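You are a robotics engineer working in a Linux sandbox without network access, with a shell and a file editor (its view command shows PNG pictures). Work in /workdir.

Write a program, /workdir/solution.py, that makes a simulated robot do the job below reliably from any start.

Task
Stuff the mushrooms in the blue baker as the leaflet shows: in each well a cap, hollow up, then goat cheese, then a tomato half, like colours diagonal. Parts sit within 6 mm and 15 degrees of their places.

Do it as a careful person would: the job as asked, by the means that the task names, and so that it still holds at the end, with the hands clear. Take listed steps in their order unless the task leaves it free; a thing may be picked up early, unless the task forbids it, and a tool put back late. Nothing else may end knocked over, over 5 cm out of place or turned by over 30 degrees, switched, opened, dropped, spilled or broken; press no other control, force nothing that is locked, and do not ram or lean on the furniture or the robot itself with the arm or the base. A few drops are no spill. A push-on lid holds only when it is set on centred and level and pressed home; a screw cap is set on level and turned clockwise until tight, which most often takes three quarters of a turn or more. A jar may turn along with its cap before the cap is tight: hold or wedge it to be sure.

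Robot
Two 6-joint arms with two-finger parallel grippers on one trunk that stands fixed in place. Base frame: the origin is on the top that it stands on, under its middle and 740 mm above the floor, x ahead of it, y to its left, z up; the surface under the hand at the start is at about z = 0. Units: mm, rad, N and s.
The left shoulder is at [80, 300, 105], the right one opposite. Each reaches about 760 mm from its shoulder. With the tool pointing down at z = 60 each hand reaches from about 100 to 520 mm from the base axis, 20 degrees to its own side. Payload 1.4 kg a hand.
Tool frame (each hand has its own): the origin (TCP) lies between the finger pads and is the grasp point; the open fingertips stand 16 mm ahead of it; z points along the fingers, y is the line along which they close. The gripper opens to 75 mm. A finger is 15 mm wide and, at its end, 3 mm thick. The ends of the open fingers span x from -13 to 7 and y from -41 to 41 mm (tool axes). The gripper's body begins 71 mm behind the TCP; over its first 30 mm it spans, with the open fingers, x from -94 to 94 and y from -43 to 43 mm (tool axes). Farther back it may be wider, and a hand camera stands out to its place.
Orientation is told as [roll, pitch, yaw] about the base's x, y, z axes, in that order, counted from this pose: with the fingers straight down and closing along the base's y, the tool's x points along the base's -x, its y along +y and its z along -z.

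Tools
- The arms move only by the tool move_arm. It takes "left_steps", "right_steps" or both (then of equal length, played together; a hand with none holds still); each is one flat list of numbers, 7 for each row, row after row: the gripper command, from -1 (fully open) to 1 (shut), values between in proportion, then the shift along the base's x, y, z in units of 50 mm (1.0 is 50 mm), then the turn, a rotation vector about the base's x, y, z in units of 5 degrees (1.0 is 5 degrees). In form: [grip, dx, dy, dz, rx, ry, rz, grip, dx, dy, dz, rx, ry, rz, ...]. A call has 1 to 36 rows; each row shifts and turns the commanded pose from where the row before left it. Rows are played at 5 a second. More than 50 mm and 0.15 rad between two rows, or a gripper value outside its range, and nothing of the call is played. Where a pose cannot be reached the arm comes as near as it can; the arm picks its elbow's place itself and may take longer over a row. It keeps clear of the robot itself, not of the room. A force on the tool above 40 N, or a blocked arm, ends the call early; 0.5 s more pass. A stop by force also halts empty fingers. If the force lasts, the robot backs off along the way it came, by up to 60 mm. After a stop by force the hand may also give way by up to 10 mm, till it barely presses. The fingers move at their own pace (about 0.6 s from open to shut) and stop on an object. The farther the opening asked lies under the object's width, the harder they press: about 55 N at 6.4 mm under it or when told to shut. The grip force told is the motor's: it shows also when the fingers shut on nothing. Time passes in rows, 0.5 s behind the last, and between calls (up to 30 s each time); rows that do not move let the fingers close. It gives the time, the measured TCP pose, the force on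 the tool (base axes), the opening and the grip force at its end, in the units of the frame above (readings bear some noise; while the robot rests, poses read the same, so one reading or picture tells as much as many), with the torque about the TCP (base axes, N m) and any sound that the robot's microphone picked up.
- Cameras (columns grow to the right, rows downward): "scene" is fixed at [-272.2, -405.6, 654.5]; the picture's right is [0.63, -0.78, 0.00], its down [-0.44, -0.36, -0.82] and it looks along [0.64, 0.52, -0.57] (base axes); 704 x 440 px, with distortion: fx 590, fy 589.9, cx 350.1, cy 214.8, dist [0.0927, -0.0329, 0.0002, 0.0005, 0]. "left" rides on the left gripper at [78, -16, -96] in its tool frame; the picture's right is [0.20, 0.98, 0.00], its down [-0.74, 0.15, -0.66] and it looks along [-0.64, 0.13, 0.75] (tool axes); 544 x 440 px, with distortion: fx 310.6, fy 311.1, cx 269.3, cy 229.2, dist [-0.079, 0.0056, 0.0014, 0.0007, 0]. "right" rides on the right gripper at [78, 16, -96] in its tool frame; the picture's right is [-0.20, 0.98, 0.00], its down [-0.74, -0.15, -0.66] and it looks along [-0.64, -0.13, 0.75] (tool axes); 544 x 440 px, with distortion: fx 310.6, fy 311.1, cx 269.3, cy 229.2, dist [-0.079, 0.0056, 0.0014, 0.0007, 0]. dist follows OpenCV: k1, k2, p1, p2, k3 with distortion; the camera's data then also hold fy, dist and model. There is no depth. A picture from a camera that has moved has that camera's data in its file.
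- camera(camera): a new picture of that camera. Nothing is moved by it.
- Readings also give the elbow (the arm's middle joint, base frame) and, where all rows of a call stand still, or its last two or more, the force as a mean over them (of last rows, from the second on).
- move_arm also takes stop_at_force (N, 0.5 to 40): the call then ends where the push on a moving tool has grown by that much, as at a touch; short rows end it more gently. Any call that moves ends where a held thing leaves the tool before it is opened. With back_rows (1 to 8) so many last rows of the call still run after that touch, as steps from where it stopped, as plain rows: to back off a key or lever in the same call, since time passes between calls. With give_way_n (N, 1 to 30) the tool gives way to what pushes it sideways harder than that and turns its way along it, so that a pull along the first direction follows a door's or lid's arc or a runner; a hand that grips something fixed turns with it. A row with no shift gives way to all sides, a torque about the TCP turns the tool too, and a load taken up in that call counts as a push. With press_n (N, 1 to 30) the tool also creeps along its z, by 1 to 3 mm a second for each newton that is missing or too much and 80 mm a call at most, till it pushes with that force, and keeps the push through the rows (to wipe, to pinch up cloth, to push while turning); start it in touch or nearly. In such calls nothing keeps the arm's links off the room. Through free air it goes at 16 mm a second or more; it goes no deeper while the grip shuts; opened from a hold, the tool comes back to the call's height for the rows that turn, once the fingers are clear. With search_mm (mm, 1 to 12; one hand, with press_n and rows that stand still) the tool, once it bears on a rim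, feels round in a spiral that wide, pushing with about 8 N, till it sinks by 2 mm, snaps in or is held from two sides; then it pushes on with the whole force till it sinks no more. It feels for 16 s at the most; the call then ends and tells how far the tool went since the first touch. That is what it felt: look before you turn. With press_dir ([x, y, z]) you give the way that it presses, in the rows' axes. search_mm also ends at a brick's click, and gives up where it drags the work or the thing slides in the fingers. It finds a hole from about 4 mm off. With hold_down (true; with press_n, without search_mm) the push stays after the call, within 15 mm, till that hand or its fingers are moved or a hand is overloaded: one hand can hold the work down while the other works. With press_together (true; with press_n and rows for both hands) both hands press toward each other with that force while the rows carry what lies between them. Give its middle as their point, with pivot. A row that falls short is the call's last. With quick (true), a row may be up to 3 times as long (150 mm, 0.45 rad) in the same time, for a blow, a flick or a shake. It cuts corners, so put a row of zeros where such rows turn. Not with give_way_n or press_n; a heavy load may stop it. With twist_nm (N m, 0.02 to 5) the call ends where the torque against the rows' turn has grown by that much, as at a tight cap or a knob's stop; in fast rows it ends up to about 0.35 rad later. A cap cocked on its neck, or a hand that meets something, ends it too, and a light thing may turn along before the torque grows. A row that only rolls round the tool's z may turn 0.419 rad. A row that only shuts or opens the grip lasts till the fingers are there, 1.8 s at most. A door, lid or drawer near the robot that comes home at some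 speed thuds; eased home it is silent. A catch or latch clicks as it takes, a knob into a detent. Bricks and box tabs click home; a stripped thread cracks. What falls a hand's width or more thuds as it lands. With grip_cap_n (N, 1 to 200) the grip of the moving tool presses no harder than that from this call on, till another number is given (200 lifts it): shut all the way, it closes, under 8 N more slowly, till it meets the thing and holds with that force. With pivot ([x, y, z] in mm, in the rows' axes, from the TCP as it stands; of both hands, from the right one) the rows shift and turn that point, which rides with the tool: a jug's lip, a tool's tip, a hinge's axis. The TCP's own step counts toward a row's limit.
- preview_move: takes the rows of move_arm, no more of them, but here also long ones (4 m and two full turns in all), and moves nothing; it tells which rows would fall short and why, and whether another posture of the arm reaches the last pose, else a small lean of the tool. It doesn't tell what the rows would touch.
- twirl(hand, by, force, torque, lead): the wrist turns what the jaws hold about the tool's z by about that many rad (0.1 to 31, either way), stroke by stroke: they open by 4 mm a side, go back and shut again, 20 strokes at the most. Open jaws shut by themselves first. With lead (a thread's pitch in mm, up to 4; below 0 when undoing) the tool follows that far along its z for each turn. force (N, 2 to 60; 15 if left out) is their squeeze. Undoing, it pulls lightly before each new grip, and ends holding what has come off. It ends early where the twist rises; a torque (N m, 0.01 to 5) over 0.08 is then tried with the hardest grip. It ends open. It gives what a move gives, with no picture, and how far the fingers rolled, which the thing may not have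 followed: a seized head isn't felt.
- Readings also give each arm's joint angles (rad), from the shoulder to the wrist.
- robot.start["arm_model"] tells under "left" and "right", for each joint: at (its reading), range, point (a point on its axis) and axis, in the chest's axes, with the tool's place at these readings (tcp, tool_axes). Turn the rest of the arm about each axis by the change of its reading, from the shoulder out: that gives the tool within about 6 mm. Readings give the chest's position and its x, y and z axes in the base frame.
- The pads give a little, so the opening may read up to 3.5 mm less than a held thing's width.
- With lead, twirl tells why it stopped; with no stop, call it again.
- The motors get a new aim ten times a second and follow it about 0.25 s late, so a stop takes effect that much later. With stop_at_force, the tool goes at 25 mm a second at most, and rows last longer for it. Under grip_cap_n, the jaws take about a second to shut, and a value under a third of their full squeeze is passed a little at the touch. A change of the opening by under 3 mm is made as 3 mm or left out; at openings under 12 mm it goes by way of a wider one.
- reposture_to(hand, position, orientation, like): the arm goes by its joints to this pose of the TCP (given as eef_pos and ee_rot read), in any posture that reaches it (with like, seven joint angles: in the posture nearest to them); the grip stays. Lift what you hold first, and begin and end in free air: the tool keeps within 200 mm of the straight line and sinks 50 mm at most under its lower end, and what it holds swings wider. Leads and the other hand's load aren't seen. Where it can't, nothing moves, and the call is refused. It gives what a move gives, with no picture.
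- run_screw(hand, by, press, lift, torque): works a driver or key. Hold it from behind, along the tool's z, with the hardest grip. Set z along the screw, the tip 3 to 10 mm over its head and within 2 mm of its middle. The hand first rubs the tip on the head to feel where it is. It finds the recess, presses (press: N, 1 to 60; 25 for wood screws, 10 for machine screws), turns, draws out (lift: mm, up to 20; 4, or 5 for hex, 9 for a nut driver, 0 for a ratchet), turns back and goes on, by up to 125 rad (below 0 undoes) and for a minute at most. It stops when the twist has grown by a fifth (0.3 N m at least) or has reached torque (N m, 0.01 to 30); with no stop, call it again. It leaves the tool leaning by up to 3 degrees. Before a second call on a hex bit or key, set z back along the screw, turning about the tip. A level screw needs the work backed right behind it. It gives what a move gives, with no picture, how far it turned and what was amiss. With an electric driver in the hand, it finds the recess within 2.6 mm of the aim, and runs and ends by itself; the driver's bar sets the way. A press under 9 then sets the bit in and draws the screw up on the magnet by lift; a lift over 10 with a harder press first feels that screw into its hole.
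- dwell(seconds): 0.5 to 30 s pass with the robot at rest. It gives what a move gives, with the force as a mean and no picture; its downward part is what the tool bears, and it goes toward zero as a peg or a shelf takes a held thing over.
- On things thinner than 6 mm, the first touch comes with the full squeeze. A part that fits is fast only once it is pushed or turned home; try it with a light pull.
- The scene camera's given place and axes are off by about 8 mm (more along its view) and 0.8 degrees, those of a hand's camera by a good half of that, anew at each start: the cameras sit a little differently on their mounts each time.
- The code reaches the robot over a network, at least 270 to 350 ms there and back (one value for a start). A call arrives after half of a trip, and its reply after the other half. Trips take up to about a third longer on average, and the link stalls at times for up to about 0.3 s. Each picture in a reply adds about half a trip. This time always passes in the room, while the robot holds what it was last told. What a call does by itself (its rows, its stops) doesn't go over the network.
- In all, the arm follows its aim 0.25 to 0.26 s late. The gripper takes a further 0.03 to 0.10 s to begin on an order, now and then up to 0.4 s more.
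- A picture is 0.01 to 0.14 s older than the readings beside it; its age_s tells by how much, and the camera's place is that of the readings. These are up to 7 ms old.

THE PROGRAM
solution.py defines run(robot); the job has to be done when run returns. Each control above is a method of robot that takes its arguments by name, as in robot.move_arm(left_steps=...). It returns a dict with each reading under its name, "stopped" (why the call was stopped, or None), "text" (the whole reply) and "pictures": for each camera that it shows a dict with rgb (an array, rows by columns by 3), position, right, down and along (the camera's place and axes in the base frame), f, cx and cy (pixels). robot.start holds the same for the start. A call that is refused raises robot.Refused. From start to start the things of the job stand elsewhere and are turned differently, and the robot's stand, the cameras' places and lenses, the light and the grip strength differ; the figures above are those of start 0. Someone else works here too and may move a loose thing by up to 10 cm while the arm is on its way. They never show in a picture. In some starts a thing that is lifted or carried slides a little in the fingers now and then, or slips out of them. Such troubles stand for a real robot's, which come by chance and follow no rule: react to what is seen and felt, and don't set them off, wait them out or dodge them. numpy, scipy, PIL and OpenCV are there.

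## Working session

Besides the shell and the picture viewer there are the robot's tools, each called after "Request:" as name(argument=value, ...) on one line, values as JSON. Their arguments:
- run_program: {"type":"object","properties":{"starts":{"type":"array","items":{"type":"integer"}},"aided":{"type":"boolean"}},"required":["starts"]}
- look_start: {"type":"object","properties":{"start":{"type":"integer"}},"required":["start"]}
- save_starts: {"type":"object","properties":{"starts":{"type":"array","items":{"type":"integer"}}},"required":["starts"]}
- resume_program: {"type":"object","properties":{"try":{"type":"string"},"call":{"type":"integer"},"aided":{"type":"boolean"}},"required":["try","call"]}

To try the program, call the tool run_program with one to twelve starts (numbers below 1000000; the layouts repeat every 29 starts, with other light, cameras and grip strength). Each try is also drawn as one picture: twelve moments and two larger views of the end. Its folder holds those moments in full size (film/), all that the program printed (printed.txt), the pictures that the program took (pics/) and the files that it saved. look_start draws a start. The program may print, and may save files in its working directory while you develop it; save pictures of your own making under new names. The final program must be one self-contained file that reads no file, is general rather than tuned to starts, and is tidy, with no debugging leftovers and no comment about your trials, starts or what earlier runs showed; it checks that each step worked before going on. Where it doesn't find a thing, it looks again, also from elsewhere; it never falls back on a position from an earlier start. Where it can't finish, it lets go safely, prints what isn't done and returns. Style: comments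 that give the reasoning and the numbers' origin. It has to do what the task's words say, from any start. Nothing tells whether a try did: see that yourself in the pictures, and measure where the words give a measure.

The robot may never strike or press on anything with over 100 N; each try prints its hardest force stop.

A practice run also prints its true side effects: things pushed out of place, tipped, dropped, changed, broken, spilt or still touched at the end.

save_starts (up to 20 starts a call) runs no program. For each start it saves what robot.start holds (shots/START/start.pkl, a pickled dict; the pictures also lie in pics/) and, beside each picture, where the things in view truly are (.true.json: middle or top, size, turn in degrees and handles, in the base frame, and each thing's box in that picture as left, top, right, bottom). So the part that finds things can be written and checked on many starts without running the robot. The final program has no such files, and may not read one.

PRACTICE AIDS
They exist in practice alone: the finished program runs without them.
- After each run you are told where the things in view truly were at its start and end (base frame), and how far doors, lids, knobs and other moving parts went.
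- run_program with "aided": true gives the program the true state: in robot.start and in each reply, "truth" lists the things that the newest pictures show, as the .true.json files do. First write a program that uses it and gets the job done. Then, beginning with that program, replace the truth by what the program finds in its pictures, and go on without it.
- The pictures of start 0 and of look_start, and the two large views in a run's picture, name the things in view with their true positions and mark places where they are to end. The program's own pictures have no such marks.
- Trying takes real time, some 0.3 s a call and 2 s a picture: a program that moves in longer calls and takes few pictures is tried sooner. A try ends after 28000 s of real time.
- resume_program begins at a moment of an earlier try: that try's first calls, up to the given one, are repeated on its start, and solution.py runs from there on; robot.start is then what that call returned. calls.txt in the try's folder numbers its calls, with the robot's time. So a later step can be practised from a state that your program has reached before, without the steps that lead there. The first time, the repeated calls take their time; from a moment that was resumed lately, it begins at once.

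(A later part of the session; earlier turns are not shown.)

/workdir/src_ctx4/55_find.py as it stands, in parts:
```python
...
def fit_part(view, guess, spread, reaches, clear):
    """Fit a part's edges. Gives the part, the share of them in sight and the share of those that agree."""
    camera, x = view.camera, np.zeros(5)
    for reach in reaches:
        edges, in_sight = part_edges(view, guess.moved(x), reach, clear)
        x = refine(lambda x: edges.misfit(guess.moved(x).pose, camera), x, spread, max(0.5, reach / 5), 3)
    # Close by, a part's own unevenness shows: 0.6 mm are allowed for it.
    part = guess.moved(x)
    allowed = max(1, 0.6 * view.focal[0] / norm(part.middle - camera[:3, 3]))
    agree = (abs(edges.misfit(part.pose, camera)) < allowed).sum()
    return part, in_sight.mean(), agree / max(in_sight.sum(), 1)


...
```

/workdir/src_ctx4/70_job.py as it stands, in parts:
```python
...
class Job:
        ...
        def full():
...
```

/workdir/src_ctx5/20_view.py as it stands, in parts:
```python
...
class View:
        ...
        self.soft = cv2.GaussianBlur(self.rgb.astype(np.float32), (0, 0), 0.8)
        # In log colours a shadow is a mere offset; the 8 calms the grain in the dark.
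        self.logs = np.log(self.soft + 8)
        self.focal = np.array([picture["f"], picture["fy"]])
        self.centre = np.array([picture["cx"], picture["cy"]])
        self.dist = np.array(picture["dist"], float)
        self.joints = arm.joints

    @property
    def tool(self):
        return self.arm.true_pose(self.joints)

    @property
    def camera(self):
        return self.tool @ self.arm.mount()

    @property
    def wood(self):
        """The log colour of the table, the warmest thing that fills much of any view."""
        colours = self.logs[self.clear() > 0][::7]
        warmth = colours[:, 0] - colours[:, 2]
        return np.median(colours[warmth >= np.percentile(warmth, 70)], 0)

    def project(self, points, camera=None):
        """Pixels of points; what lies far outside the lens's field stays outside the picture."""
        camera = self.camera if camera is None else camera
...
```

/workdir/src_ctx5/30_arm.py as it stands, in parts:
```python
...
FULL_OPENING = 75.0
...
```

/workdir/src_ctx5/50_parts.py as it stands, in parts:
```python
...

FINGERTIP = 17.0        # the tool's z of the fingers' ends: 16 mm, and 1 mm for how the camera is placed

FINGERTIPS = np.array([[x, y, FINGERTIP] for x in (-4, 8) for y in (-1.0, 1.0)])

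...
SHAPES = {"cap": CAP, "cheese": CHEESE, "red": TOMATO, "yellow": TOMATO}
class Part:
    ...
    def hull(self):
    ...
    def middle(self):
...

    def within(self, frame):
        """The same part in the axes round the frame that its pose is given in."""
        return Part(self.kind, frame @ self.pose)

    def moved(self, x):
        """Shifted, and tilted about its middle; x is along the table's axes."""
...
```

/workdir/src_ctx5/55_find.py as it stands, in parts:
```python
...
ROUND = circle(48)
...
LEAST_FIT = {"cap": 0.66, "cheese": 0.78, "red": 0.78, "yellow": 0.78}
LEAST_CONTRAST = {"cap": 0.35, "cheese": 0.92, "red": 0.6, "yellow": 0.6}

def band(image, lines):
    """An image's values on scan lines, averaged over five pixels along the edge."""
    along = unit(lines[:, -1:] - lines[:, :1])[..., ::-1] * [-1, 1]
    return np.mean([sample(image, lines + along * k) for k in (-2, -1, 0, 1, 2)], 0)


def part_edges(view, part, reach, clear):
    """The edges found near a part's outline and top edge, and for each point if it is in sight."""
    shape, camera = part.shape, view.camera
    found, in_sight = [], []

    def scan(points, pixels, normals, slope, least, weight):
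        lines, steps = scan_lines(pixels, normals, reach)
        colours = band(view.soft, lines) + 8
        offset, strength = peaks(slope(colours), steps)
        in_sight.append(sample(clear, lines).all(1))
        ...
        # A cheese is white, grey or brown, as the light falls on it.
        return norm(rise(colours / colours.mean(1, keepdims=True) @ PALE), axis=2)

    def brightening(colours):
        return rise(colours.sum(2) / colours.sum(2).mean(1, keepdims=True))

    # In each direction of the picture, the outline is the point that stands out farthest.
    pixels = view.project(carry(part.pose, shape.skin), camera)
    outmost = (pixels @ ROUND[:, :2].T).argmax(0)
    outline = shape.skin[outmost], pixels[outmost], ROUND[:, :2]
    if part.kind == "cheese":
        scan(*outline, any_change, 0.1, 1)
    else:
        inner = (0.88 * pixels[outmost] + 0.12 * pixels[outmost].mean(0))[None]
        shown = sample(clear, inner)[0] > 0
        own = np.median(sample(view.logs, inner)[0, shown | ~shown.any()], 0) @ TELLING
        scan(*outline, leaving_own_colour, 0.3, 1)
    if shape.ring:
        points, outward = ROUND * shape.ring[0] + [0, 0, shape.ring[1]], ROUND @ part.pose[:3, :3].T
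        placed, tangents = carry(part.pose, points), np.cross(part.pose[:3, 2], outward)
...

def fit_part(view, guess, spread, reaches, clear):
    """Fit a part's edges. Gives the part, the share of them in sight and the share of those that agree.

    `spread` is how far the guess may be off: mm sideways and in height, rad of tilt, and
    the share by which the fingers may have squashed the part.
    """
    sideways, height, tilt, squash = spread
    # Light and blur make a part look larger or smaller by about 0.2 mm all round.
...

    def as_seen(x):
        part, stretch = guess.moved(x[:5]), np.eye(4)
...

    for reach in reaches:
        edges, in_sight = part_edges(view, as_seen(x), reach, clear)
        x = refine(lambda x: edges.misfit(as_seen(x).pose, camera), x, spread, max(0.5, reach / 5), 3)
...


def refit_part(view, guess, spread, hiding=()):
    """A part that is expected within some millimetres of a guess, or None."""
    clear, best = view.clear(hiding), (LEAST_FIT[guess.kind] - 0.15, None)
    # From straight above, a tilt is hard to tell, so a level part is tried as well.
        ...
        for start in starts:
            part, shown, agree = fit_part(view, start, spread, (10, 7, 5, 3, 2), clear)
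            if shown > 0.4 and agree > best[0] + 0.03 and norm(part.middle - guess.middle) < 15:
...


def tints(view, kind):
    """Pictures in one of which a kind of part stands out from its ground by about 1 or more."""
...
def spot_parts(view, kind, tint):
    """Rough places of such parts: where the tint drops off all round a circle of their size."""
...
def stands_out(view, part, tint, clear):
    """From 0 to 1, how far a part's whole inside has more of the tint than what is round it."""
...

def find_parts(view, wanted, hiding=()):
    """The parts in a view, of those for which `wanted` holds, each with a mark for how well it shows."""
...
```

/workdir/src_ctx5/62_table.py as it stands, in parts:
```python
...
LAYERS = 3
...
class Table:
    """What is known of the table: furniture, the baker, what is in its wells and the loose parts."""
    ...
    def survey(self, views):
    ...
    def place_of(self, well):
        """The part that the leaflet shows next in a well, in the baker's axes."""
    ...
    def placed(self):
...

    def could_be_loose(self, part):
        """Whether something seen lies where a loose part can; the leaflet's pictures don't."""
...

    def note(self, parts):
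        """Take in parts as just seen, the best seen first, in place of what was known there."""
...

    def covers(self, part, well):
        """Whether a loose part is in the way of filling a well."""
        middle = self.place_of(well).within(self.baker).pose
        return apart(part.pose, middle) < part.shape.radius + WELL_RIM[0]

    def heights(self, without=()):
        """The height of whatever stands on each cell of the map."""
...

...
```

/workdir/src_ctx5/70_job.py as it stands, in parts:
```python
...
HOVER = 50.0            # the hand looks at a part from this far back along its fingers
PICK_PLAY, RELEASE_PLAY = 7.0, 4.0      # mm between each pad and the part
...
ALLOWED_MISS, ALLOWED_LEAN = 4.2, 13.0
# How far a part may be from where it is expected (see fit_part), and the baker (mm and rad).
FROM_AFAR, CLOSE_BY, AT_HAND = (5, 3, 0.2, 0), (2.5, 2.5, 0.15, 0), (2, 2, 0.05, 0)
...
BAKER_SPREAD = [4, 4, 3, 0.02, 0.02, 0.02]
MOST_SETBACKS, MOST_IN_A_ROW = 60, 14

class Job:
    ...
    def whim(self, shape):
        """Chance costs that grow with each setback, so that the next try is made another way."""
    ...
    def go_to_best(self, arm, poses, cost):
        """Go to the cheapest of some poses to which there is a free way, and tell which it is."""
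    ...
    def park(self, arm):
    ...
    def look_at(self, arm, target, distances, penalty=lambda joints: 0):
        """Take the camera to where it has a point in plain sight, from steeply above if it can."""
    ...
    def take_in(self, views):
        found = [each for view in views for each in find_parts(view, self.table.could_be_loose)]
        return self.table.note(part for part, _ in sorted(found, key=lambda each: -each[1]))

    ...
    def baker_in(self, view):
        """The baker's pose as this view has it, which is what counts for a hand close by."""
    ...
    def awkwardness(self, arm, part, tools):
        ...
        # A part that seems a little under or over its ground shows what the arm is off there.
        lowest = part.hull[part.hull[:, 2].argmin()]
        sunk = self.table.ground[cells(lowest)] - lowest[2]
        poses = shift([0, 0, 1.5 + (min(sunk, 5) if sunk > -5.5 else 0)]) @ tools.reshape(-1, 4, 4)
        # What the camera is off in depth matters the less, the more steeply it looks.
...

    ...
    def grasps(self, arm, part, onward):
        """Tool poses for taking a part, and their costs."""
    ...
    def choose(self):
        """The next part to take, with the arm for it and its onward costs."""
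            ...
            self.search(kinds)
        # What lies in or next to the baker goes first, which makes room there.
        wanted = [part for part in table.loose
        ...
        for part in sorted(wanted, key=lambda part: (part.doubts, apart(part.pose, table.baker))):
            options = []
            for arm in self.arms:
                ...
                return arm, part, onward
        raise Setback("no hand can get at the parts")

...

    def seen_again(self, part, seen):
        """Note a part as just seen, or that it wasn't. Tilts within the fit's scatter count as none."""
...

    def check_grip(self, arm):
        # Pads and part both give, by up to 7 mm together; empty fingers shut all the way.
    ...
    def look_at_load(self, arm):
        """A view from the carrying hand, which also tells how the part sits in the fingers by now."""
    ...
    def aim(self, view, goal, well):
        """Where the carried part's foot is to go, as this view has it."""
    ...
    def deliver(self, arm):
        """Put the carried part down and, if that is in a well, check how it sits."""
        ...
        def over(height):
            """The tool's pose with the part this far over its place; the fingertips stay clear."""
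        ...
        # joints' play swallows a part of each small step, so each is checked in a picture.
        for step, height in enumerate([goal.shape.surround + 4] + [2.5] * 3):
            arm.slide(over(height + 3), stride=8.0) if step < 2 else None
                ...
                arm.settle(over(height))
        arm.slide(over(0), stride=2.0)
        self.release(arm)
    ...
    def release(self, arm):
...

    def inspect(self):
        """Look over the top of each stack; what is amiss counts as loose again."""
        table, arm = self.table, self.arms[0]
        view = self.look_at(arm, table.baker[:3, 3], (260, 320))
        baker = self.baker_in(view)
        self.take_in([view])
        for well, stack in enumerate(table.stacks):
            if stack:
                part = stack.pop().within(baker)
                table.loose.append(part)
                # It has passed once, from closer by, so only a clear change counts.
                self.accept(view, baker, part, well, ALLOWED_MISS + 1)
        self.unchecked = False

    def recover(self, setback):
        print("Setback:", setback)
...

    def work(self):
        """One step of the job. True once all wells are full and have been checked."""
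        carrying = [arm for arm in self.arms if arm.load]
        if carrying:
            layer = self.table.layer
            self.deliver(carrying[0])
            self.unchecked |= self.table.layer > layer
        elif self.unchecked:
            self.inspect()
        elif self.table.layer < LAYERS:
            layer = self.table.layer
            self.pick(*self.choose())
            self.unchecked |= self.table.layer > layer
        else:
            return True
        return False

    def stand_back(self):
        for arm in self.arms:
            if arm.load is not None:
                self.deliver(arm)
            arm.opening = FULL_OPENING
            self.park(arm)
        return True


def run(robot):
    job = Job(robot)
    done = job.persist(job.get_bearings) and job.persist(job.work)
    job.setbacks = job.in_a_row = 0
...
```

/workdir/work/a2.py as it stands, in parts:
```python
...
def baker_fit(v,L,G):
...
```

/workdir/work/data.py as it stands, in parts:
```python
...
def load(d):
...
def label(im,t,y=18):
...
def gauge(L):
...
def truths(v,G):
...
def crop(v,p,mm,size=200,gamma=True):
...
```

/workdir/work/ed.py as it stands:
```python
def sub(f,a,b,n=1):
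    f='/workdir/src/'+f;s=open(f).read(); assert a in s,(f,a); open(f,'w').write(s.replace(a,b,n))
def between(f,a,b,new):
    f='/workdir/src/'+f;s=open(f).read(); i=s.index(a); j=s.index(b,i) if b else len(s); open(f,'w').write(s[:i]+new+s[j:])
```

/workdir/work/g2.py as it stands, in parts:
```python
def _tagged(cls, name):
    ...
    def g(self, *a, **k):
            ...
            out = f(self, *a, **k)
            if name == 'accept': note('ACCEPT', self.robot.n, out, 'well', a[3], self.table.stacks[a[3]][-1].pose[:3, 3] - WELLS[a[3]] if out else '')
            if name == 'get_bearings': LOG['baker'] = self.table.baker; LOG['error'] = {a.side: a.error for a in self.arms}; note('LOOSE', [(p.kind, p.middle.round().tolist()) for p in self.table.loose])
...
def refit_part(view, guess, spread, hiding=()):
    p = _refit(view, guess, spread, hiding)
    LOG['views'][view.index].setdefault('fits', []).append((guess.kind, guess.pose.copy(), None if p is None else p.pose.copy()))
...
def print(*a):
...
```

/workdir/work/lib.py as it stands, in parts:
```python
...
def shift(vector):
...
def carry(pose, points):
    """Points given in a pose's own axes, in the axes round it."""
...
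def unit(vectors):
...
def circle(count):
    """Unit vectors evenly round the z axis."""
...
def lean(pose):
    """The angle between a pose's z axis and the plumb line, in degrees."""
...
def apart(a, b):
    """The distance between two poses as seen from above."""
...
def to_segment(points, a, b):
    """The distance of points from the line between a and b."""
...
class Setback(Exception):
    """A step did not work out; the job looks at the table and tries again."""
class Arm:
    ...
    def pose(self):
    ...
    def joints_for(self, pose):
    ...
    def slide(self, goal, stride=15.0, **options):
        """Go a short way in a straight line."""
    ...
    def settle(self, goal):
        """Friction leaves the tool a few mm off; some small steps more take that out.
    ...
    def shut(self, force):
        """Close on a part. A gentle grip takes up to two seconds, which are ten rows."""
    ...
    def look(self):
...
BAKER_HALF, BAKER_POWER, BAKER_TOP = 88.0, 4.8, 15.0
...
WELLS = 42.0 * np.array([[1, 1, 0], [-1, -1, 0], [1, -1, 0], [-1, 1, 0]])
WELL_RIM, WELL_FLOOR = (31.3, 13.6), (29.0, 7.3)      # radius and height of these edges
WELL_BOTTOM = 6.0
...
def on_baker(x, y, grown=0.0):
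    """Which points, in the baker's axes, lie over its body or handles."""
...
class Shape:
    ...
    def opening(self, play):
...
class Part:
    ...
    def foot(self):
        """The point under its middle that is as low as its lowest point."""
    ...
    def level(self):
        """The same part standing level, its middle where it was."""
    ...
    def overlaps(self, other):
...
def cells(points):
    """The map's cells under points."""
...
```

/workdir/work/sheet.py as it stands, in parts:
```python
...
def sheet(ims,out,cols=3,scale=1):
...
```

```bash
cd /workdir/work; export OMP_NUM_THREADS=1 OPENBLAS_NUM_THREADS=1
python3 - <<'E'
from ed import *
sub('20_view.py','''    @property
    def wood(self):''','''    @property
    def eye(self):
        return self.camera[:3, 3]

    @property
    def wood(self):''')
sub('50_parts.py','''    def within(self, frame):''','''    @property
    def lowest(self):
        """Where it bears on its support."""
        return self.foot if lean(self.pose) < LEVEL else self.hull[self.hull[:, 2].argmin()]

    def sight(self, eye):
        """The line of sight to it, for each mm that the line drops."""
        return (self.middle - eye) / (eye - self.middle)[2]

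    def within(self, frame):''')
sub('50_parts.py','''FINGERTIPS = np''','''LEVEL = 10.0            # degrees; a smaller tilt is within the scatter of the fits
FINGERTIPS = np''')
sub('50_parts.py',"is placed\n\nLEVEL","is placed\nLEVEL")
between('62_table.py','    def could_be_loose','    def note','''    def support(self, points):
        """The height at which a part would come to rest over each of some points."""
        x, y, _ = np.moveaxis(carry(inv(self.baker), points), -1, 0)
        heights = np.where(on_baker(x, y), BAKER_TOP, self.ground[cells(points)])
        for well, stack in zip(WELLS, self.stacks):
            out = np.hypot(x - well[0], y - well[1])
            heights[out < WELL_FLOOR[0]] = WELL_BOTTOM
            for part in stack:
                heights[out < part.shape.radius] = part.pose[2, 3] + part.shape.seat
        return heights

    def rested(self, part, eye):
        """A part moved along the line of sight to the nearest place where it rests on something.

        Its size in a picture tells its distance poorly: on a tomato 200 mm away, a pixel
        makes 10 mm. So the size decides only at a step, where either level may bear it.
        """
        sight, drops = part.sight(eye), part.lowest[2] - np.arange(0, 63, 0.25)
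        lines = part.lowest + drops[:, None] * sight + circle(6)[:, None] * part.shape.radius / 3
        landings = drops[(abs(lines[..., 2] - self.support(lines)) + 0.05 * abs(drops)).argmin(1)]
        return part.within(shift(np.clip(0, landings.min(), landings.max()) * sight))

    def as_loose(self, part, eye):
        """Where something newly seen would lie; None for a placed part or a picture on the leaflet."""
        # From above the stacks, the nearest support is the first that the line of sight meets.
        part = self.rested(part.within(shift(-50 * part.sight(eye))), eye)
        known = any(to_segment(each.middle, eye, 2 * part.middle - eye) < each.shape.radius
                    for each in self.placed if each.kind == part.kind)
        return None if known or self.furniture[cells(part.middle)] > 0 else part

''')
between('55_find.py','def find_parts','','''def find_parts(view, locate):
    """The parts in a view, each with a mark for how well it shows.

    `locate` gives a first sighting its distance, or drops it.
    """
    found, clear = [], view.clear()
    for kind in SHAPES:
        tint = tints(view, kind)
        for rough in filter(None, (locate(each, view.eye) for each in spot_parts(view, kind, tint))):
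            if stands_out(view, rough, tint, clear) < 0.9 * LEAST_CONTRAST[kind]:
                continue
            part, shown, agree = rough, 0, 0
            # Most parts lie level; one that doesn't fit so may lean on an edge, any way round.
            for tilt in [(0, 0), *(circle(5)[:, :2] * 0.45)]:
                fit = fit_part(view, rough.moved([0, 0, 0, *tilt]), UNKNOWN, (8, 5, 3, 2), clear)
                if fit[2] > agree + 0.05:
                    part, shown, agree = fit
                if not 0.2 < agree < 0.85:
                    break
            if (shown > 0.7 and agree > LEAST_FIT[kind] and lean(part.pose) < 50
                    and stands_out(view, part, tint, clear) > LEAST_CONTRAST[kind]):
                sight = view.eye - part.middle
                found.append((part, shown * agree * unit(sight)[2] / norm(sight)))
    return found


''')
sub('55_find.py','''

def band(''','''# How far a part may be from where it is expected: mm sideways and in height, rad of tilt,
# and the share by which the fingers may have squashed it.
UNKNOWN, FROM_AFAR, CLOSE_BY = (12, 4, 0.25, 0), (5, 2, 0.2, 0), (2.5, 2, 0.15, 0)
AT_HAND, HELD, SEATED = (2, 1.5, 0.05, 0), (2, 2, 0.1, 0.05), (4, 0.7, 0.1, 0)


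def band(''')
between('55_find.py','''    """Fit a part's edges. Gives''','''    sideways, height''','''    """Fit a part's edges. Gives the part, the share of them in sight and the share of those that agree."""
''')
between('70_job.py','# How far a part may be from','MOST_SETBACKS','''BAKER_SPREAD = [4, 4, 3, 0.02, 0.02, 0.02]      # how far a view may have it off, in mm and rad
''')
sub('70_job.py','find_parts(view, self.table.could_be_loose)','find_parts(view, self.table.as_loose)')
E
python3 build.py; cat > s1.py <<'E'
"""survey result vs truth in all aided runs"""
from data import *
import lib,os
from multiprocessing import Pool
cv2.setNumThreads(1)
RUNS=[d for d in sorted(glob.glob('../runs/01[013789]_*')+glob.glob('../runs/0[2-9]*')) if os.path.exists(d+'/log.pkl')]
def one(d):
    L,A,V=load(d)
    if 'baker' not in L or not L['start'].get('truth'): return d,None
    G=gauge(L);S=[v for v in V if v.tag=='survey'];S=S[-21:];t=Table();t.baker=L['baker'];t.survey(S)
    W=S[:8]+S[12:17]
    found=[e for v in W for e in find_parts(v,t.as_loose)];t.note(p for p,_ in sorted(found,key=lambda e:-e[1]))
    T=[]
    for v in S[::-1]:
        for k,c,tt in truths(v,G):
            if not any(k==k2 and norm(c-c2)<5 for k2,c2,_ in T): T.append((k,c,tt))
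    R=[];ph=[];used=set()
    for p in t.loose:
        c=[(norm(c-p.middle),i) for i,(k,c,_) in enumerate(T) if k==p.kind]
        if not c or min(c)[0]>25: ph.append((p.kind,p.middle.round().tolist()));continue
        i=min(c)[1];used.add(i);R.append((p.kind,*(p.middle-T[i][1]),lean(p.pose),T[i][2]['tilt']))
    return d,(R,ph,[(k,c.round().tolist()) for i,(k,c,_) in enumerate(T) if i not in used])
if __name__=='__main__':
    exec(' '.join(sys.argv[1:]),lib.__dict__)
    out=Pool(2).map(one,RUNS,1);R=[]
    for d,o in out:
        if o is None: continue
        R+=o[0]
        if o[1] or o[2]: print(d[8:],'phantom',o[1],'missed',o[2])
    for k in SHAPES:
        r=np.array([x[1:] for x in R if x[0]==k]);print(k,len(r),'xy',np.percentile(norm(r[:,:2],axis=1),[50,90,100]),'z',np.percentile(r[:,2],[0,5,50,95,100]),'lean err',np.percentile(r[:,3]-r[:,4],[0,50,90,100]))
E
time timeout 550 python3 s1.py
```

```text
010_start46 phantom [] missed [('cap', [113.0, 498.0, 18.0])]
cap 63 xy [1.5 3.5 5.9] z [-9.2 -6.3 -2.4 -0.4  0.9] lean err [-5.9  1.7  4.1  8.3]
cheese 64 xy [2.2 4.3 8.3] z [-5.1 -3.3 -1.5  1.3  1.5] lean err [-8.6  4.5 19.7 42. ]
red 32 xy [1.9 4.1 6.3] z [-2.5 -2.3 -1.2 -0.   0.1] lean err [-7.1  3.3  5.6  9. ]
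yellow 32 xy [1.3 2.6 5. ] z [-4.8 -2.9 -2.2 -0.8  0.4] lean err [-22.6   4.2   5.5   9. ]
real	0m54.846s
user	1m45.751s
sys	0m2.008s
```

```bash
cd /workdir/work; export OMP_NUM_THREADS=1 OPENBLAS_NUM_THREADS=1
python3 - <<'E'
from data import *
d='../runs/010_start46';L,A,V=load(d);G=gauge(L);S=[v for v in V if v.tag=='survey'][-21:];t=Table();t.baker=L['baker'];t.survey(S)
c=np.array([113.,498,18]);ims=[]
print('furn',t.furniture[cells(c)],t.ground[cells(c)])
for v in S:
    uv=v.project(c[None])[0]
    if 0<uv[0]<544 and 0<uv[1]<335:
        ti=tints(v,'cap');R=[r for r in spot_parts(v,'cap',ti) if norm(r.middle-c)<30]
        print(v.index,uv,[(r.middle,t.as_loose(r,v.eye) is not None,round(stands_out(v,r,ti,v.clear()),2)) for r in R])
        for r in R:
            r=t.as_loose(r,v.eye)
            if r:
                for tilt in [(0, 0), *(circle(5)[:, :2] * 0.45)]:
                    f=fit_part(v,r.moved([0,0,0,*tilt]),UNKNOWN,(8,5,3,2),v.clear());print('   ',f[0].middle,lean(f[0].pose).round(),f[1],round(f[2],2),round(stands_out(v,f[0],ti,v.clear()),2))
        ims.append(label(crop(v,c,60,300)[0],str(v.index)))
sheet(ims,'s.png',4,1)
E
```

```text
furn 0.0 0.0
1 [140.3  10.9] []
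17 [220.  283.8] [(array([110. , 496.9,  16.1]), True, np.float32(0.77))]
    [108.2 507.6  13.5] 27.0 0.8125 0.95 0.53
    [114.2 500.   11.6] 37.0 0.9375 0.43 0.82
    [114.6 499.8  10.7] 32.0 0.9791666666666666 0.29 0.87
    [112.9 497.4  11.3] 12.0 1.0 0.2 0.88
    [108.3 507.3  13.6] 27.0 0.8125 0.91 0.52
    [108.4 507.3  13.8] 28.0 0.8125 0.95 0.53
```

View /workdir/work/s.png

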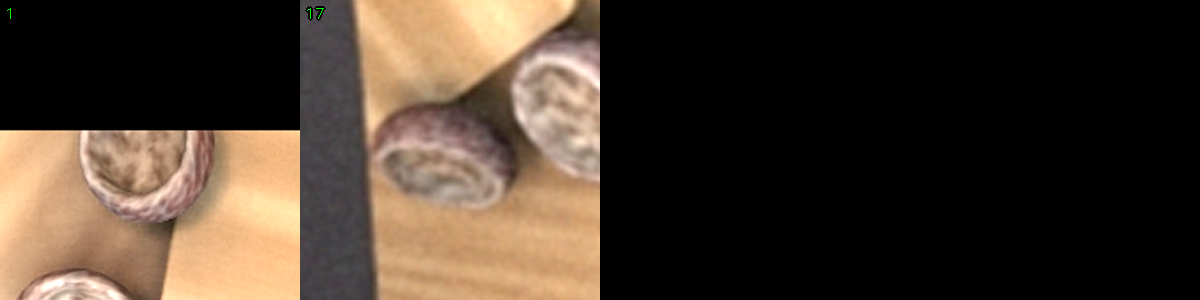

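```bash
cd /workdir/work; export OMP_NUM_THREADS=1 OPENBLAS_NUM_THREADS=1
python3 - <<'E'
from ed import *
between('62_table.py','    def covers','    def heights','''    def covers(self, part, well):
        """Whether a loose part is in the way of filling a well."""
        return apart(part.pose, self.baker @ shift(WELLS[well])) < part.shape.radius + WELL_RIM[0]

''')
between('70_job.py','    def seen_again','    def check_grip','''    def see_again(self, view, part, spread):
        """A loose part as this view has it."""
        table = self.table
        seen = refit_part(view, table.rested(part, view.eye), spread)
        if seen is None:
            part.doubts += 1
            table.loose = [each for each in table.loose if each.doubts < 2]
            raise Setback(f"the {part.kind} wasn't seen where it lay")
        table.loose = [each for each in table.loose if each is not part]
        return table.note([seen.level() if lean(seen.pose) < LEVEL else seen])[0]

    def examine(self, arm, part):
        """Look at a part from above. Gives it as seen, or None if it sits right in a well."""
        table = self.table
        view = self.look_at(arm, part.middle, (200, 250, 320))
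        for well in table.next_wells:
            place = table.place_of(well).within(table.baker)
            if part.kind == place.kind and part.overlaps(place):
                if self.accept(view, self.baker_in(view), well, ALLOWED_MISS):
                    return None
        found = [each for each in self.take_in([view]) if each.kind == part.kind and each.overlaps(part)]
        return self.see_again(view, found[0] if found else part, FROM_AFAR)

    def accept(self, view, baker, well, allowed):
        """If the next part sits right in a well, count it as placed."""
        table = self.table
        place, stack = table.place_of(well), table.stacks[well]
        seen = refit_part(view, place.within(baker), SEATED)
        if seen is None or stands_out(view, seen, tints(view, seen.kind), view.clear()) < LEAST_SEATED:
            return False
        sitting = seen.within(inv(baker))
        miss = max(apart(sitting.level().pose, each.pose) for each in [place] + stack[-1:])
        if miss > allowed or lean(sitting.pose) > ALLOWED_LEAN:
            return False
        table.loose = [each for each in table.loose if not (each.kind == seen.kind and each.overlaps(seen))]
        stack.append(Part(seen.kind, shift([*sitting.middle[:2], place.foot[2]])))
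        return True

    def pick(self, arm, part, onward):
        """Take a part up, unless it turns out to sit right in its well already."""
        part = self.examine(arm, part)
        if part is None:
            return
        arm.opening = part.shape.opening(PICK_PLAY)
        # A second choice is made from close by, where the part's tilt shows best.
        for stay in (0.3, 4.0):
            tools, cost = self.grasps(arm, part, onward)
            hovers = tools @ shift([0, 0, -HOVER])
            cost += stay * abs(arm.joints_for(hovers) - arm.joints).max(1)
            grasp = tools[self.go_to_best(arm, hovers, cost + (self.whim(len(cost)) if stay < 1 else 0))]
            before, part = part, self.see_again(arm.look(), part, CLOSE_BY)
            grasp = shift(part.middle - before.middle) @ grasp
            if lean(inv(before.pose) @ part.pose) < 5:
                break
        arm.slide(grasp @ shift([0, 0, -12]), stride=10.0)
        arm.slide(grasp @ shift([0, 0, -1.5]), stride=4.0)
        before, part = part, self.see_again(arm.look(), part, AT_HAND)
        grasp = shift(part.middle - before.middle) @ grasp
        if norm(arm.settle(grasp)) > 5:
            raise Setback(f"the fingers don't get round the {part.kind}")
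        # So gentle a grip stalls if the fingertips drag on the ground; they are then raised a little.
        for _ in range(3):
            arm.shut(part.shape.force)
            if arm.gap < 2 * part.shape.radius + 1.5:
                break
            arm.slide(shift([0, 0, 2]) @ arm.pose)
        held = part.within(inv(arm.pose))
        arm.load = held.within(shift([0, -held.middle[1], 0]))      # the fingers centre it
        self.table.loose.remove(part)
        self.check_grip(arm)
        arm.slide(shift([0, 0, 15]) @ arm.pose, stride=5.0)
        arm.slide(grasp @ shift([0, 0, -HOVER]), stride=10.0)
        self.check_grip(arm)

''')
between('70_job.py','    def inspect','    def recover','''    def inspect(self):
        """Look over the top of each stack; what is amiss counts as loose again."""
        table, arm = self.table, self.arms[0]
        view = self.look_at(arm, table.baker[:3, 3], (260, 320))
        baker = self.baker_in(view)
        self.take_in([view])
        for well, stack in enumerate(table.stacks):
            if stack and not any(map(stack[-1].within(baker).overlaps, table.loose)):
                table.loose.append(stack.pop().within(baker))
                # It has passed once, from closer by, so only a clear change counts.
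                self.accept(view, baker, well, ALLOWED_MISS + 1)
        self.unchecked = False

''')
sub('55_find.py','# How far a part may be','LEAST_SEATED = 0.3\n# How far a part may be')
sub('70_job.py','''        lowest = part.hull[part.hull[:, 2].argmin()]
        sunk = self.table.ground[cells(lowest)] - lowest[2]
''','''        sunk = self.table.support(part.lowest[None])[0] - part.lowest[2]
''')
E
sed -i "s/'well', a\[3\], self.table.stacks\[a\[3\]\]\[-1\].pose\[:3, 3\] - WELLS\[a\[3\]\]/'well', a[2], self.table.stacks[a[2]][-1].pose[:3, 3] - WELLS[a[2]]/" g2.py
python3 build.py; cat > s2.py <<'E'
"""seated fits: present and absent parts in the wells"""
from a2 import *
import lib,os
from multiprocessing import Pool
cv2.setNumThreads(1)
RUNS=[d for d in sorted(glob.glob('../runs/01[89]_*')+glob.glob('../runs/0[2-9]*')) if os.path.exists(d+'/log.pkl')]
def one(d):
    L,A,V=load(d);R=[]
    if 'baker' not in L or not L['start'].get('truth'): return R
    G=gauge(L);seen=[]
    for v in V:
        if v.tag not in('examine','inspect') or not v.truth: continue
        TB,f=baker_fit(v,L,G)
        if f is None: continue
        T=[(k,carry(inv(TB),c[None])[0],t) for k,c,t in truths(v,np.eye(4))]
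        for w in range(4):
            uv=v.project(carry(f[0],WELLS[w][None]+[0,0,30]))[0]
            if not(130<uv[0]<410 and 40<uv[1]<250): continue
            inw=sorted([x for x in T if norm(x[1][:2]-WELLS[w,:2])<30],key=lambda x:x[1][2])
            key=np.r_[w,len(inw)*100,v.eye]
            if any(norm(key-s)<3 for s in seen): continue
            seen.append(key)
            kinds=['cap','cheese','red' if w<2 else 'yellow']
            for layer in (len(inw)-1,len(inw)):
                if not 0<=layer<3: continue
                P=Part(kinds[layer],shift(WELLS[w]+[0,0,[6,21,41][layer]])).within(f[0])
                p=refit_part(v,P,SEATED)
                so=np.nan if p is None else stands_out(v,p,tints(v,p.kind),v.clear())
                rel=np.full(3,np.nan) if p is None else carry(inv(f[0]),p.middle[None])[0]
                there=layer<len(inw)
                R.append((d[8:],v.index,w,P.kind,there,so,np.nan if p is None else lean(p.pose),*(rel-(inw[-1][1] if there else WELLS[w])),norm(v.eye-P.middle),inw[-1][2]['tilt'] if there else 0))
    return R
if __name__=='__main__':
    exec(' '.join(sys.argv[1:]),lib.__dict__)
    R=sum(Pool(2).map(one,RUNS,1),[]);pickle.dump(R,open('s2.pkl','wb'));np.set_printoptions(precision=2)
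    for k in SHAPES:
        for there in(True,False):
            r=np.array([x[5:] for x in R if x[3]==k and x[4]==there])
            if not len(r): continue
            ok=r[np.isfinite(r[:,0])]
            print(k,there,len(r),'fitted',len(ok),*(('so',np.percentile(ok[:,0],[0,5,50,100]),'lean',np.percentile(ok[:,1],[50,95,100]),'xy',np.percentile(norm(ok[:,2:4],axis=1),[50,95,100])) if len(ok) else ()))
    print([x[:4] for x in R if x[4] and not x[5]>0.3])
E
time timeout 550 python3 s2.py
```

```text
cap True 26 fitted 26 so [0.84 0.86 1.   1.  ] lean [1.49 2.33 3.49] xy [0.64 1.15 1.25]
cap False 4 fitted 0
cheese True 51 fitted 50 so [0.88 0.98 1.   1.  ] lean [ 2.71  7.73 10.19] xy [0.72 2.64 3.69]
cheese False 26 fitted 2 so [0.09 0.12 0.35 0.62] lean [5.4  7.91 8.19] xy [5.71 8.43 8.73]
red True 40 fitted 40 so [0.96 1.   1.   1.  ] lean [1.56 2.88 3.07] xy [0.84 1.33 1.39]
red False 25 fitted 0
yellow True 17 fitted 17 so [1. 1. 1. 1.] lean [2.96 4.63 5.21] xy [0.98 1.45 1.56]
yellow False 26 fitted 2 so [0.03 0.03 0.04 0.05] lean [2.85 3.2  3.23] xy [4.46 4.64 4.66]
[('019_start25', 84, 1, 'cheese')]
real	0m10.679s
user	0m17.427s
sys	0m0.487s
```

```bash
cd /workdir/work; export OMP_NUM_THREADS=1 OPENBLAS_NUM_THREADS=1
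python3 - <<'E'
from ed import *
sub('55_find.py','LEAST_SEATED = 0.3\n','')
sub('70_job.py','''        if seen is None or stands_out(view, seen, tints(view, seen.kind), view.clear()) < LEAST_SEATED:
            return False
''','''        # Edges alone might be those of the layer under it.
        tint, least = tints(view, place.kind), 0.8 * LEAST_CONTRAST[place.kind]
        if seen is None or stands_out(view, seen, tint, view.clear()) < least:
            return False
''')
E
python3 build.py; cat > s3.py <<'E'
from a2 import *
R=pickle.load(open('s2.pkl','rb'));R=[x for x in R if x[3]==sys.argv[1] and x[4]]
R.sort(key=lambda x:-np.nan_to_num(np.hypot(x[7],x[8]),nan=99));ims=[];C={}
for x in R[:8]:
    if x[0] not in C: C[x[0]]=load('../runs/'+x[0])
    L,A,V=C[x[0]];v=V[x[1]];TB,f=baker_fit(v,L,gauge(L))
    P=Part(x[3],shift(WELLS[x[2]]+[0,0,{'cap':6,'cheese':21}.get(x[3],41)])).within(f[0]);P=refit_part(v,P,SEATED) or P
    im,M=crop(v,P.middle,33,400);to=lambda q:np.int32((q@M[:,:2].T+M[:,2])*16)
    ed,sight=part_edges(v,P,2,v.clear())
    for a,b in zip(to(v.project(carry(P.pose,ed.points))),to(ed.pixels)):
        cv2.circle(im,tuple(a),24,(0,255,0),-1,16,4);cv2.circle(im,tuple(b),20,(0,0,255),-1,16,4)
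    ims.append(label(im,f'{x[0]} {x[1]} l{x[6]:.0f} {np.array(x[7:10])} d{x[10]:.0f}'))
sheet(ims,'s.png',4,1)
E
python3 s3.py cheese
```

```text
(no output)
```

View /workdir/work/s.png

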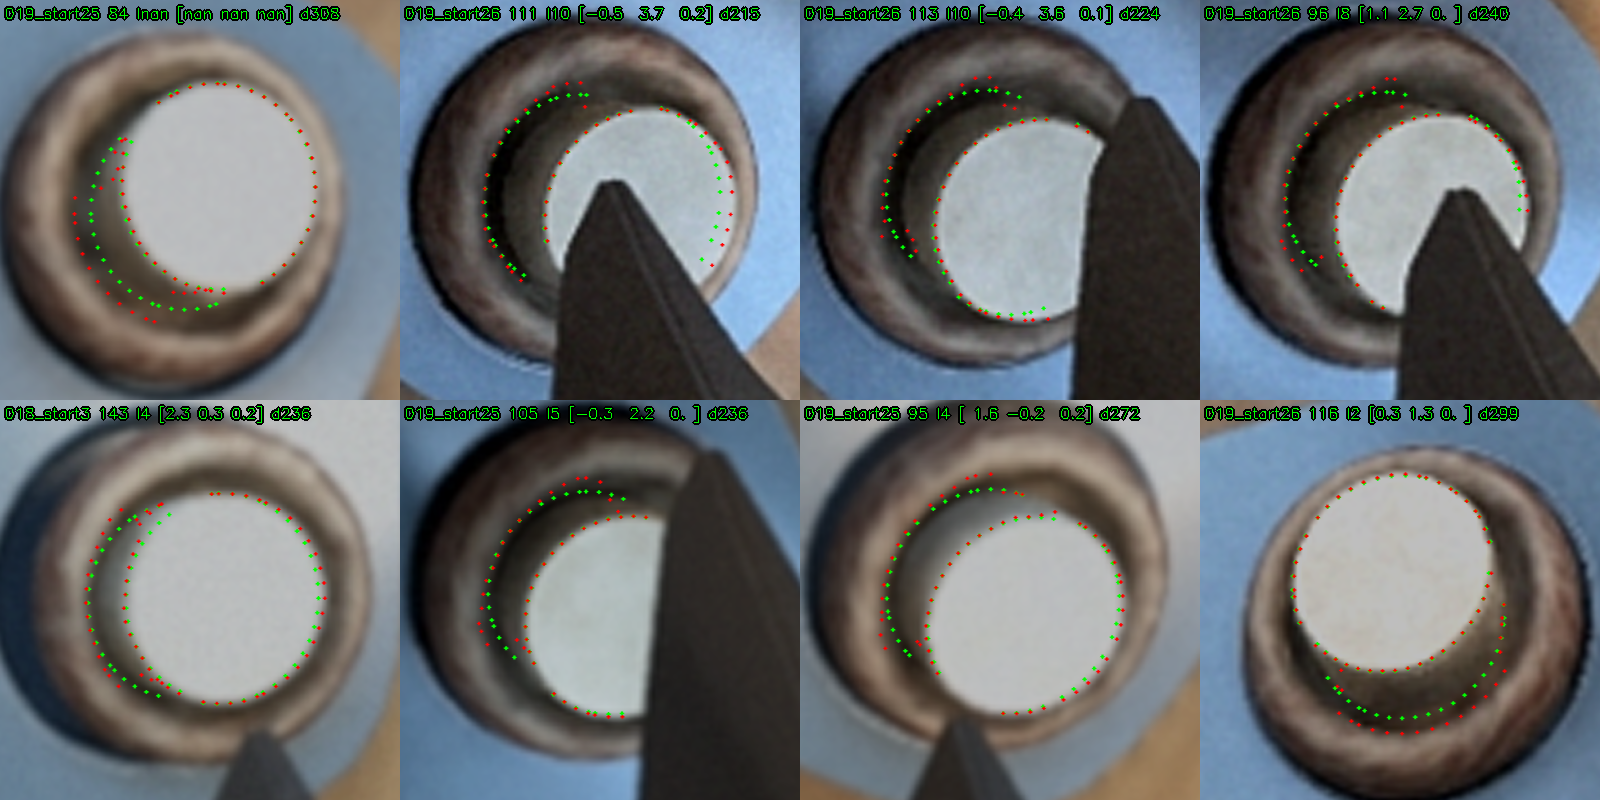

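```bash
cd /workdir/work; export OMP_NUM_THREADS=1 OPENBLAS_NUM_THREADS=1
python3 - <<'E'
from ed import *
sub('55_find.py','''def part_edges(view, part, reach, clear):
    """The edges found near a part's outline and top edge, and for each point if it is in sight."""''','''def part_edges(view, part, reach, clear, above=0):
    """The edges found near a part's outline and top edge, and for each point if it is in sight.

    Only what is `above` so many mm of the part's height is used.
    """''')
sub('55_find.py','''    outmost = (pixels @ ROUND[:, :2].T).argmax(0)
    outline = shape.skin[outmost], pixels[outmost], ROUND[:, :2]
''','''    outmost = (pixels @ ROUND[:, :2].T).argmax(0)
    used = shape.skin[outmost, 2] >= above
    outline = shape.skin[outmost[used]], pixels[outmost[used]], ROUND[used, :2]
''')
sub('55_find.py','def fit_part(view, guess, spread, reaches, clear):','def fit_part(view, guess, spread, reaches, clear, above=0):')
sub('55_find.py','part_edges(view, as_seen(x), reach, clear)','part_edges(view, as_seen(x), reach, clear, above)')
sub('55_find.py','def refit_part(view, guess, spread, hiding=()):','def refit_part(view, guess, spread, above=0):')
sub('55_find.py','clear, best = view.clear(hiding), ','clear, best = view.clear(), ')
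sub('55_find.py','(10, 7, 5, 3, 2), clear)','(10, 7, 5, 3, 2), clear, above)')
sub('55_find.py','(4, 0.7, 0.1, 0)','(4, 0.7, 0.07, 0)')
sub('70_job.py','seen = refit_part(view, place.within(baker), SEATED)','seen = refit_part(view, place.within(baker), SEATED, above=place.shape.surround)')
E
sed -i 's/def refit_part(view, guess, spread, hiding=()):/def refit_part(view, guess, spread, above=0):/; s/_refit(view, guess, spread, hiding)/_refit(view, guess, spread, above)/' g2.py
sed -i 's/refit_part(v,P,SEATED)/refit_part(v,P,lib.SEATED,P.shape.surround)/' s2.py; sed -i 's/refit_part(v,P,SEATED)/refit_part(v,P,SEATED,P.shape.surround)/; s/part_edges(v,P,2,v.clear())/part_edges(v,P,2,v.clear(),P.shape.surround)/' s3.py
python3 build.py; timeout 550 python3 s2.py
```

```text
cap True 26 fitted 26 so [0.84 0.86 1.   1.  ] lean [1.19 1.96 2.92] xy [0.63 1.17 1.29]
cap False 4 fitted 0
cheese True 51 fitted 51 so [0.85 0.99 1.   1.  ] lean [1.04 2.32 3.09] xy [0.82 1.22 1.39]
cheese False 26 fitted 4 so [0.06 0.07 0.18 0.24] lean [0.65 0.75 0.76] xy [2.1  2.86 2.88]
red True 40 fitted 40 so [0.97 1.   1.   1.  ] lean [0.99 1.97 2.46] xy [0.83 1.29 1.33]
red False 25 fitted 0
yellow True 17 fitted 17 so [1. 1. 1. 1.] lean [1.86 2.68 2.74] xy [0.95 1.3  1.46]
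yellow False 26 fitted 2 so [0.03 0.03 0.04 0.05] lean [1.48 1.61 1.63] xy [4.31 4.51 4.53]
[]
```

```bash
cd /workdir/work; export OMP_NUM_THREADS=1 OPENBLAS_NUM_THREADS=1
python3 - <<'E'
from ed import *
between('70_job.py','        # What lies in or next to the baker goes first','            options = []','''        # What is in the way of a well goes first, which makes room there.
        in_the_way = [part for part in table.loose if any(table.covers(part, well) for well in wells)]
        wanted = sorted({*in_the_way, *(part for part in table.loose if part.kind in kinds)},
                        key=lambda part: (part not in in_the_way, part.doubts, apart(part.pose, table.baker)))
        for part in wanted:
''')
sub('70_job.py','''        raise Setback("no hand can get at the parts")''','''        # They may not lie quite as it seemed.
        for part in wanted:
            self.examine(self.arms[int(part.middle[1] < 0)], part)
        raise Setback("no hand can get at the parts")''')
between('70_job.py','        for step, height in enumerate','        arm.slide(over(0), stride=2.0)','''        high = goal.shape.surround + 6
        arm.slide(over(high + 3), stride=8.0)
        arm.settle(over(high))
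        place = self.aim(self.look_at_load(arm), goal, well)
        arm.settle(over(high))
        arm.slide(over(5), stride=8.0)
        for _ in range(3):
            arm.settle(over(2.5))
            place = self.aim(self.look_at_load(arm), goal, well)
            if well is None or apart(over(0), arm.pose) < 1.2:
                break
''')
between('70_job.py','    def work(self)','def run(robot)','''    def work(self):
        """One step of the job. True once all wells are full and have been checked."""
        carrying, layer = [arm for arm in self.arms if arm.load], self.table.layer
        if carrying:
            self.deliver(carrying[0])
        elif self.unchecked:
            self.inspect()
        elif layer < LAYERS:
            self.pick(*self.choose())
        else:
            return True
        self.unchecked |= self.table.layer > layer
        return False

    def stand_back(self):
        """Empty the hands and draw them in. If a part can't be put anywhere else, it is set down below."""
        for arm in self.arms:
            if arm.load is not None and self.setbacks < 3:
                self.deliver(arm)
            if arm.load is not None:
                foot = arm.load.within(arm.pose).foot
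                arm.slide(shift([0, 0, self.table.heights()[cells(foot)] + 2 - foot[2]]) @ arm.pose, stride=5.0)
                self.release(arm)
            arm.opening = FULL_OPENING
            self.park(arm)
        return True


''')
E
python3 build.py devlog g2; cat plan.py; cat fake.py
```

```text
from data import *
from fake import F
from multiprocessing import Pool
import lib
cv2.setNumThreads(1)
def things(i):
    import json
    T={}
    for f in glob.glob(f'/workdir/shots/{i}/pics/*.true.json'):
        for t in json.load(open(f))['things']:
            if 'centre' in t: T[t['name'],tuple(t['centre'])]=t
    return list(T.values())
def one(i):
    j=Job(F(i));T=j.table;th=things(i);b=[t for t in th if 'baker' in t['name']][0]
    T.baker=shift([*b['centre'][:2],0])@turn(2,np.radians(b['yaw']+90));foot=455 if i==12 else 505
    T.furniture=np.float32((abs(GRID_Y-b['centre'][1])<240)*np.clip((GRID_X-foot+6)*1.73,0,265));T.bare[:]=True
    T.loose=[Part(kind_of(t),shift(np.array(t['centre'])-[0,0,SHAPES[kind_of(t)].height/2])) for t in th if kind_of(t)]
    for a in j.arms: a.follow(np.linspace(a.joints,PARKED[a.side],10))
    s=f'{i:2} n{len(T.loose)} ';t0=time.time()
    for p in T.loose:
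        T.stacks=[[] for _ in range(4)]
        for l in range({'cap':0,'cheese':1}.get(p.kind,2)):
            for w in range(4): T.stacks[w].append(T.place_of(w))
        o=[]
        for a in j.arms:
            if np.isfinite(j.grasps(a,p,0)[1].min()):
                on=j.onward_cost(a,p);c=j.grasps(a,p,on)[1];k=c.argmin()//24;o.append((c.min(),a.side[0],np.degrees(PITCHES[k]).round(),on[k]))
        c=min(o,default=(np.inf,'-',0,0))
        if c[0]>16: s+=f"| {p.kind}{p.middle[:2].round().tolist()} {c[0]:.0f} {c[1]} p{c[2]:.0f} on{c[3]:.0f} "
    return s+f' {time.time()-t0:.0f}s'
if __name__=='__main__': print('\n'.join(Pool(2).map(one,eval(sys.argv[1]))))
"""kinematic dry run on a logged or saved start"""
import sys,pickle,json,time;sys.path.insert(0,'/workdir/work')
import numpy as np
from scipy.spatial.transform import Rotation as Rot
class F:
    class Refused(Exception): pass
    def __init__(s,i):
        s.start=pickle.load(open(f'/workdir/shots/{i}/start.pkl','rb'));s.start['truth']=json.load(open(f'/workdir/shots/{i}/pics/000_scene.true.json'))['things'];s.r=dict(s.start);s.rows=0
    def move_arm(s,**k):
        r=dict(s.r)
        for side in('left','right'):
            if side+'_steps' in k:
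                p=np.array(r[side+'_eef_pos']);R=Rot.from_euler('xyz',r[side+'_ee_rot'])
                for row in np.reshape(k[side+'_steps'],(-1,7)):
                    assert np.linalg.norm(row[1:4])<=1 and np.linalg.norm(row[4:])*np.radians(5)<.15 and abs(row[0])<=1,row
                    p=p+row[1:4]*50;R=Rot.from_rotvec(row[4:]*np.radians(5))*R;s.rows+=1
                r[side+'_eef_pos']=p;r[side+'_ee_rot']=R.as_euler('xyz');r[side+'_finger_gap']=37.5*(1-row[0])
        s.r=r;return r
    def preview_move(s,**k): return {'text':''}
    def camera(s,camera): return s.start
```

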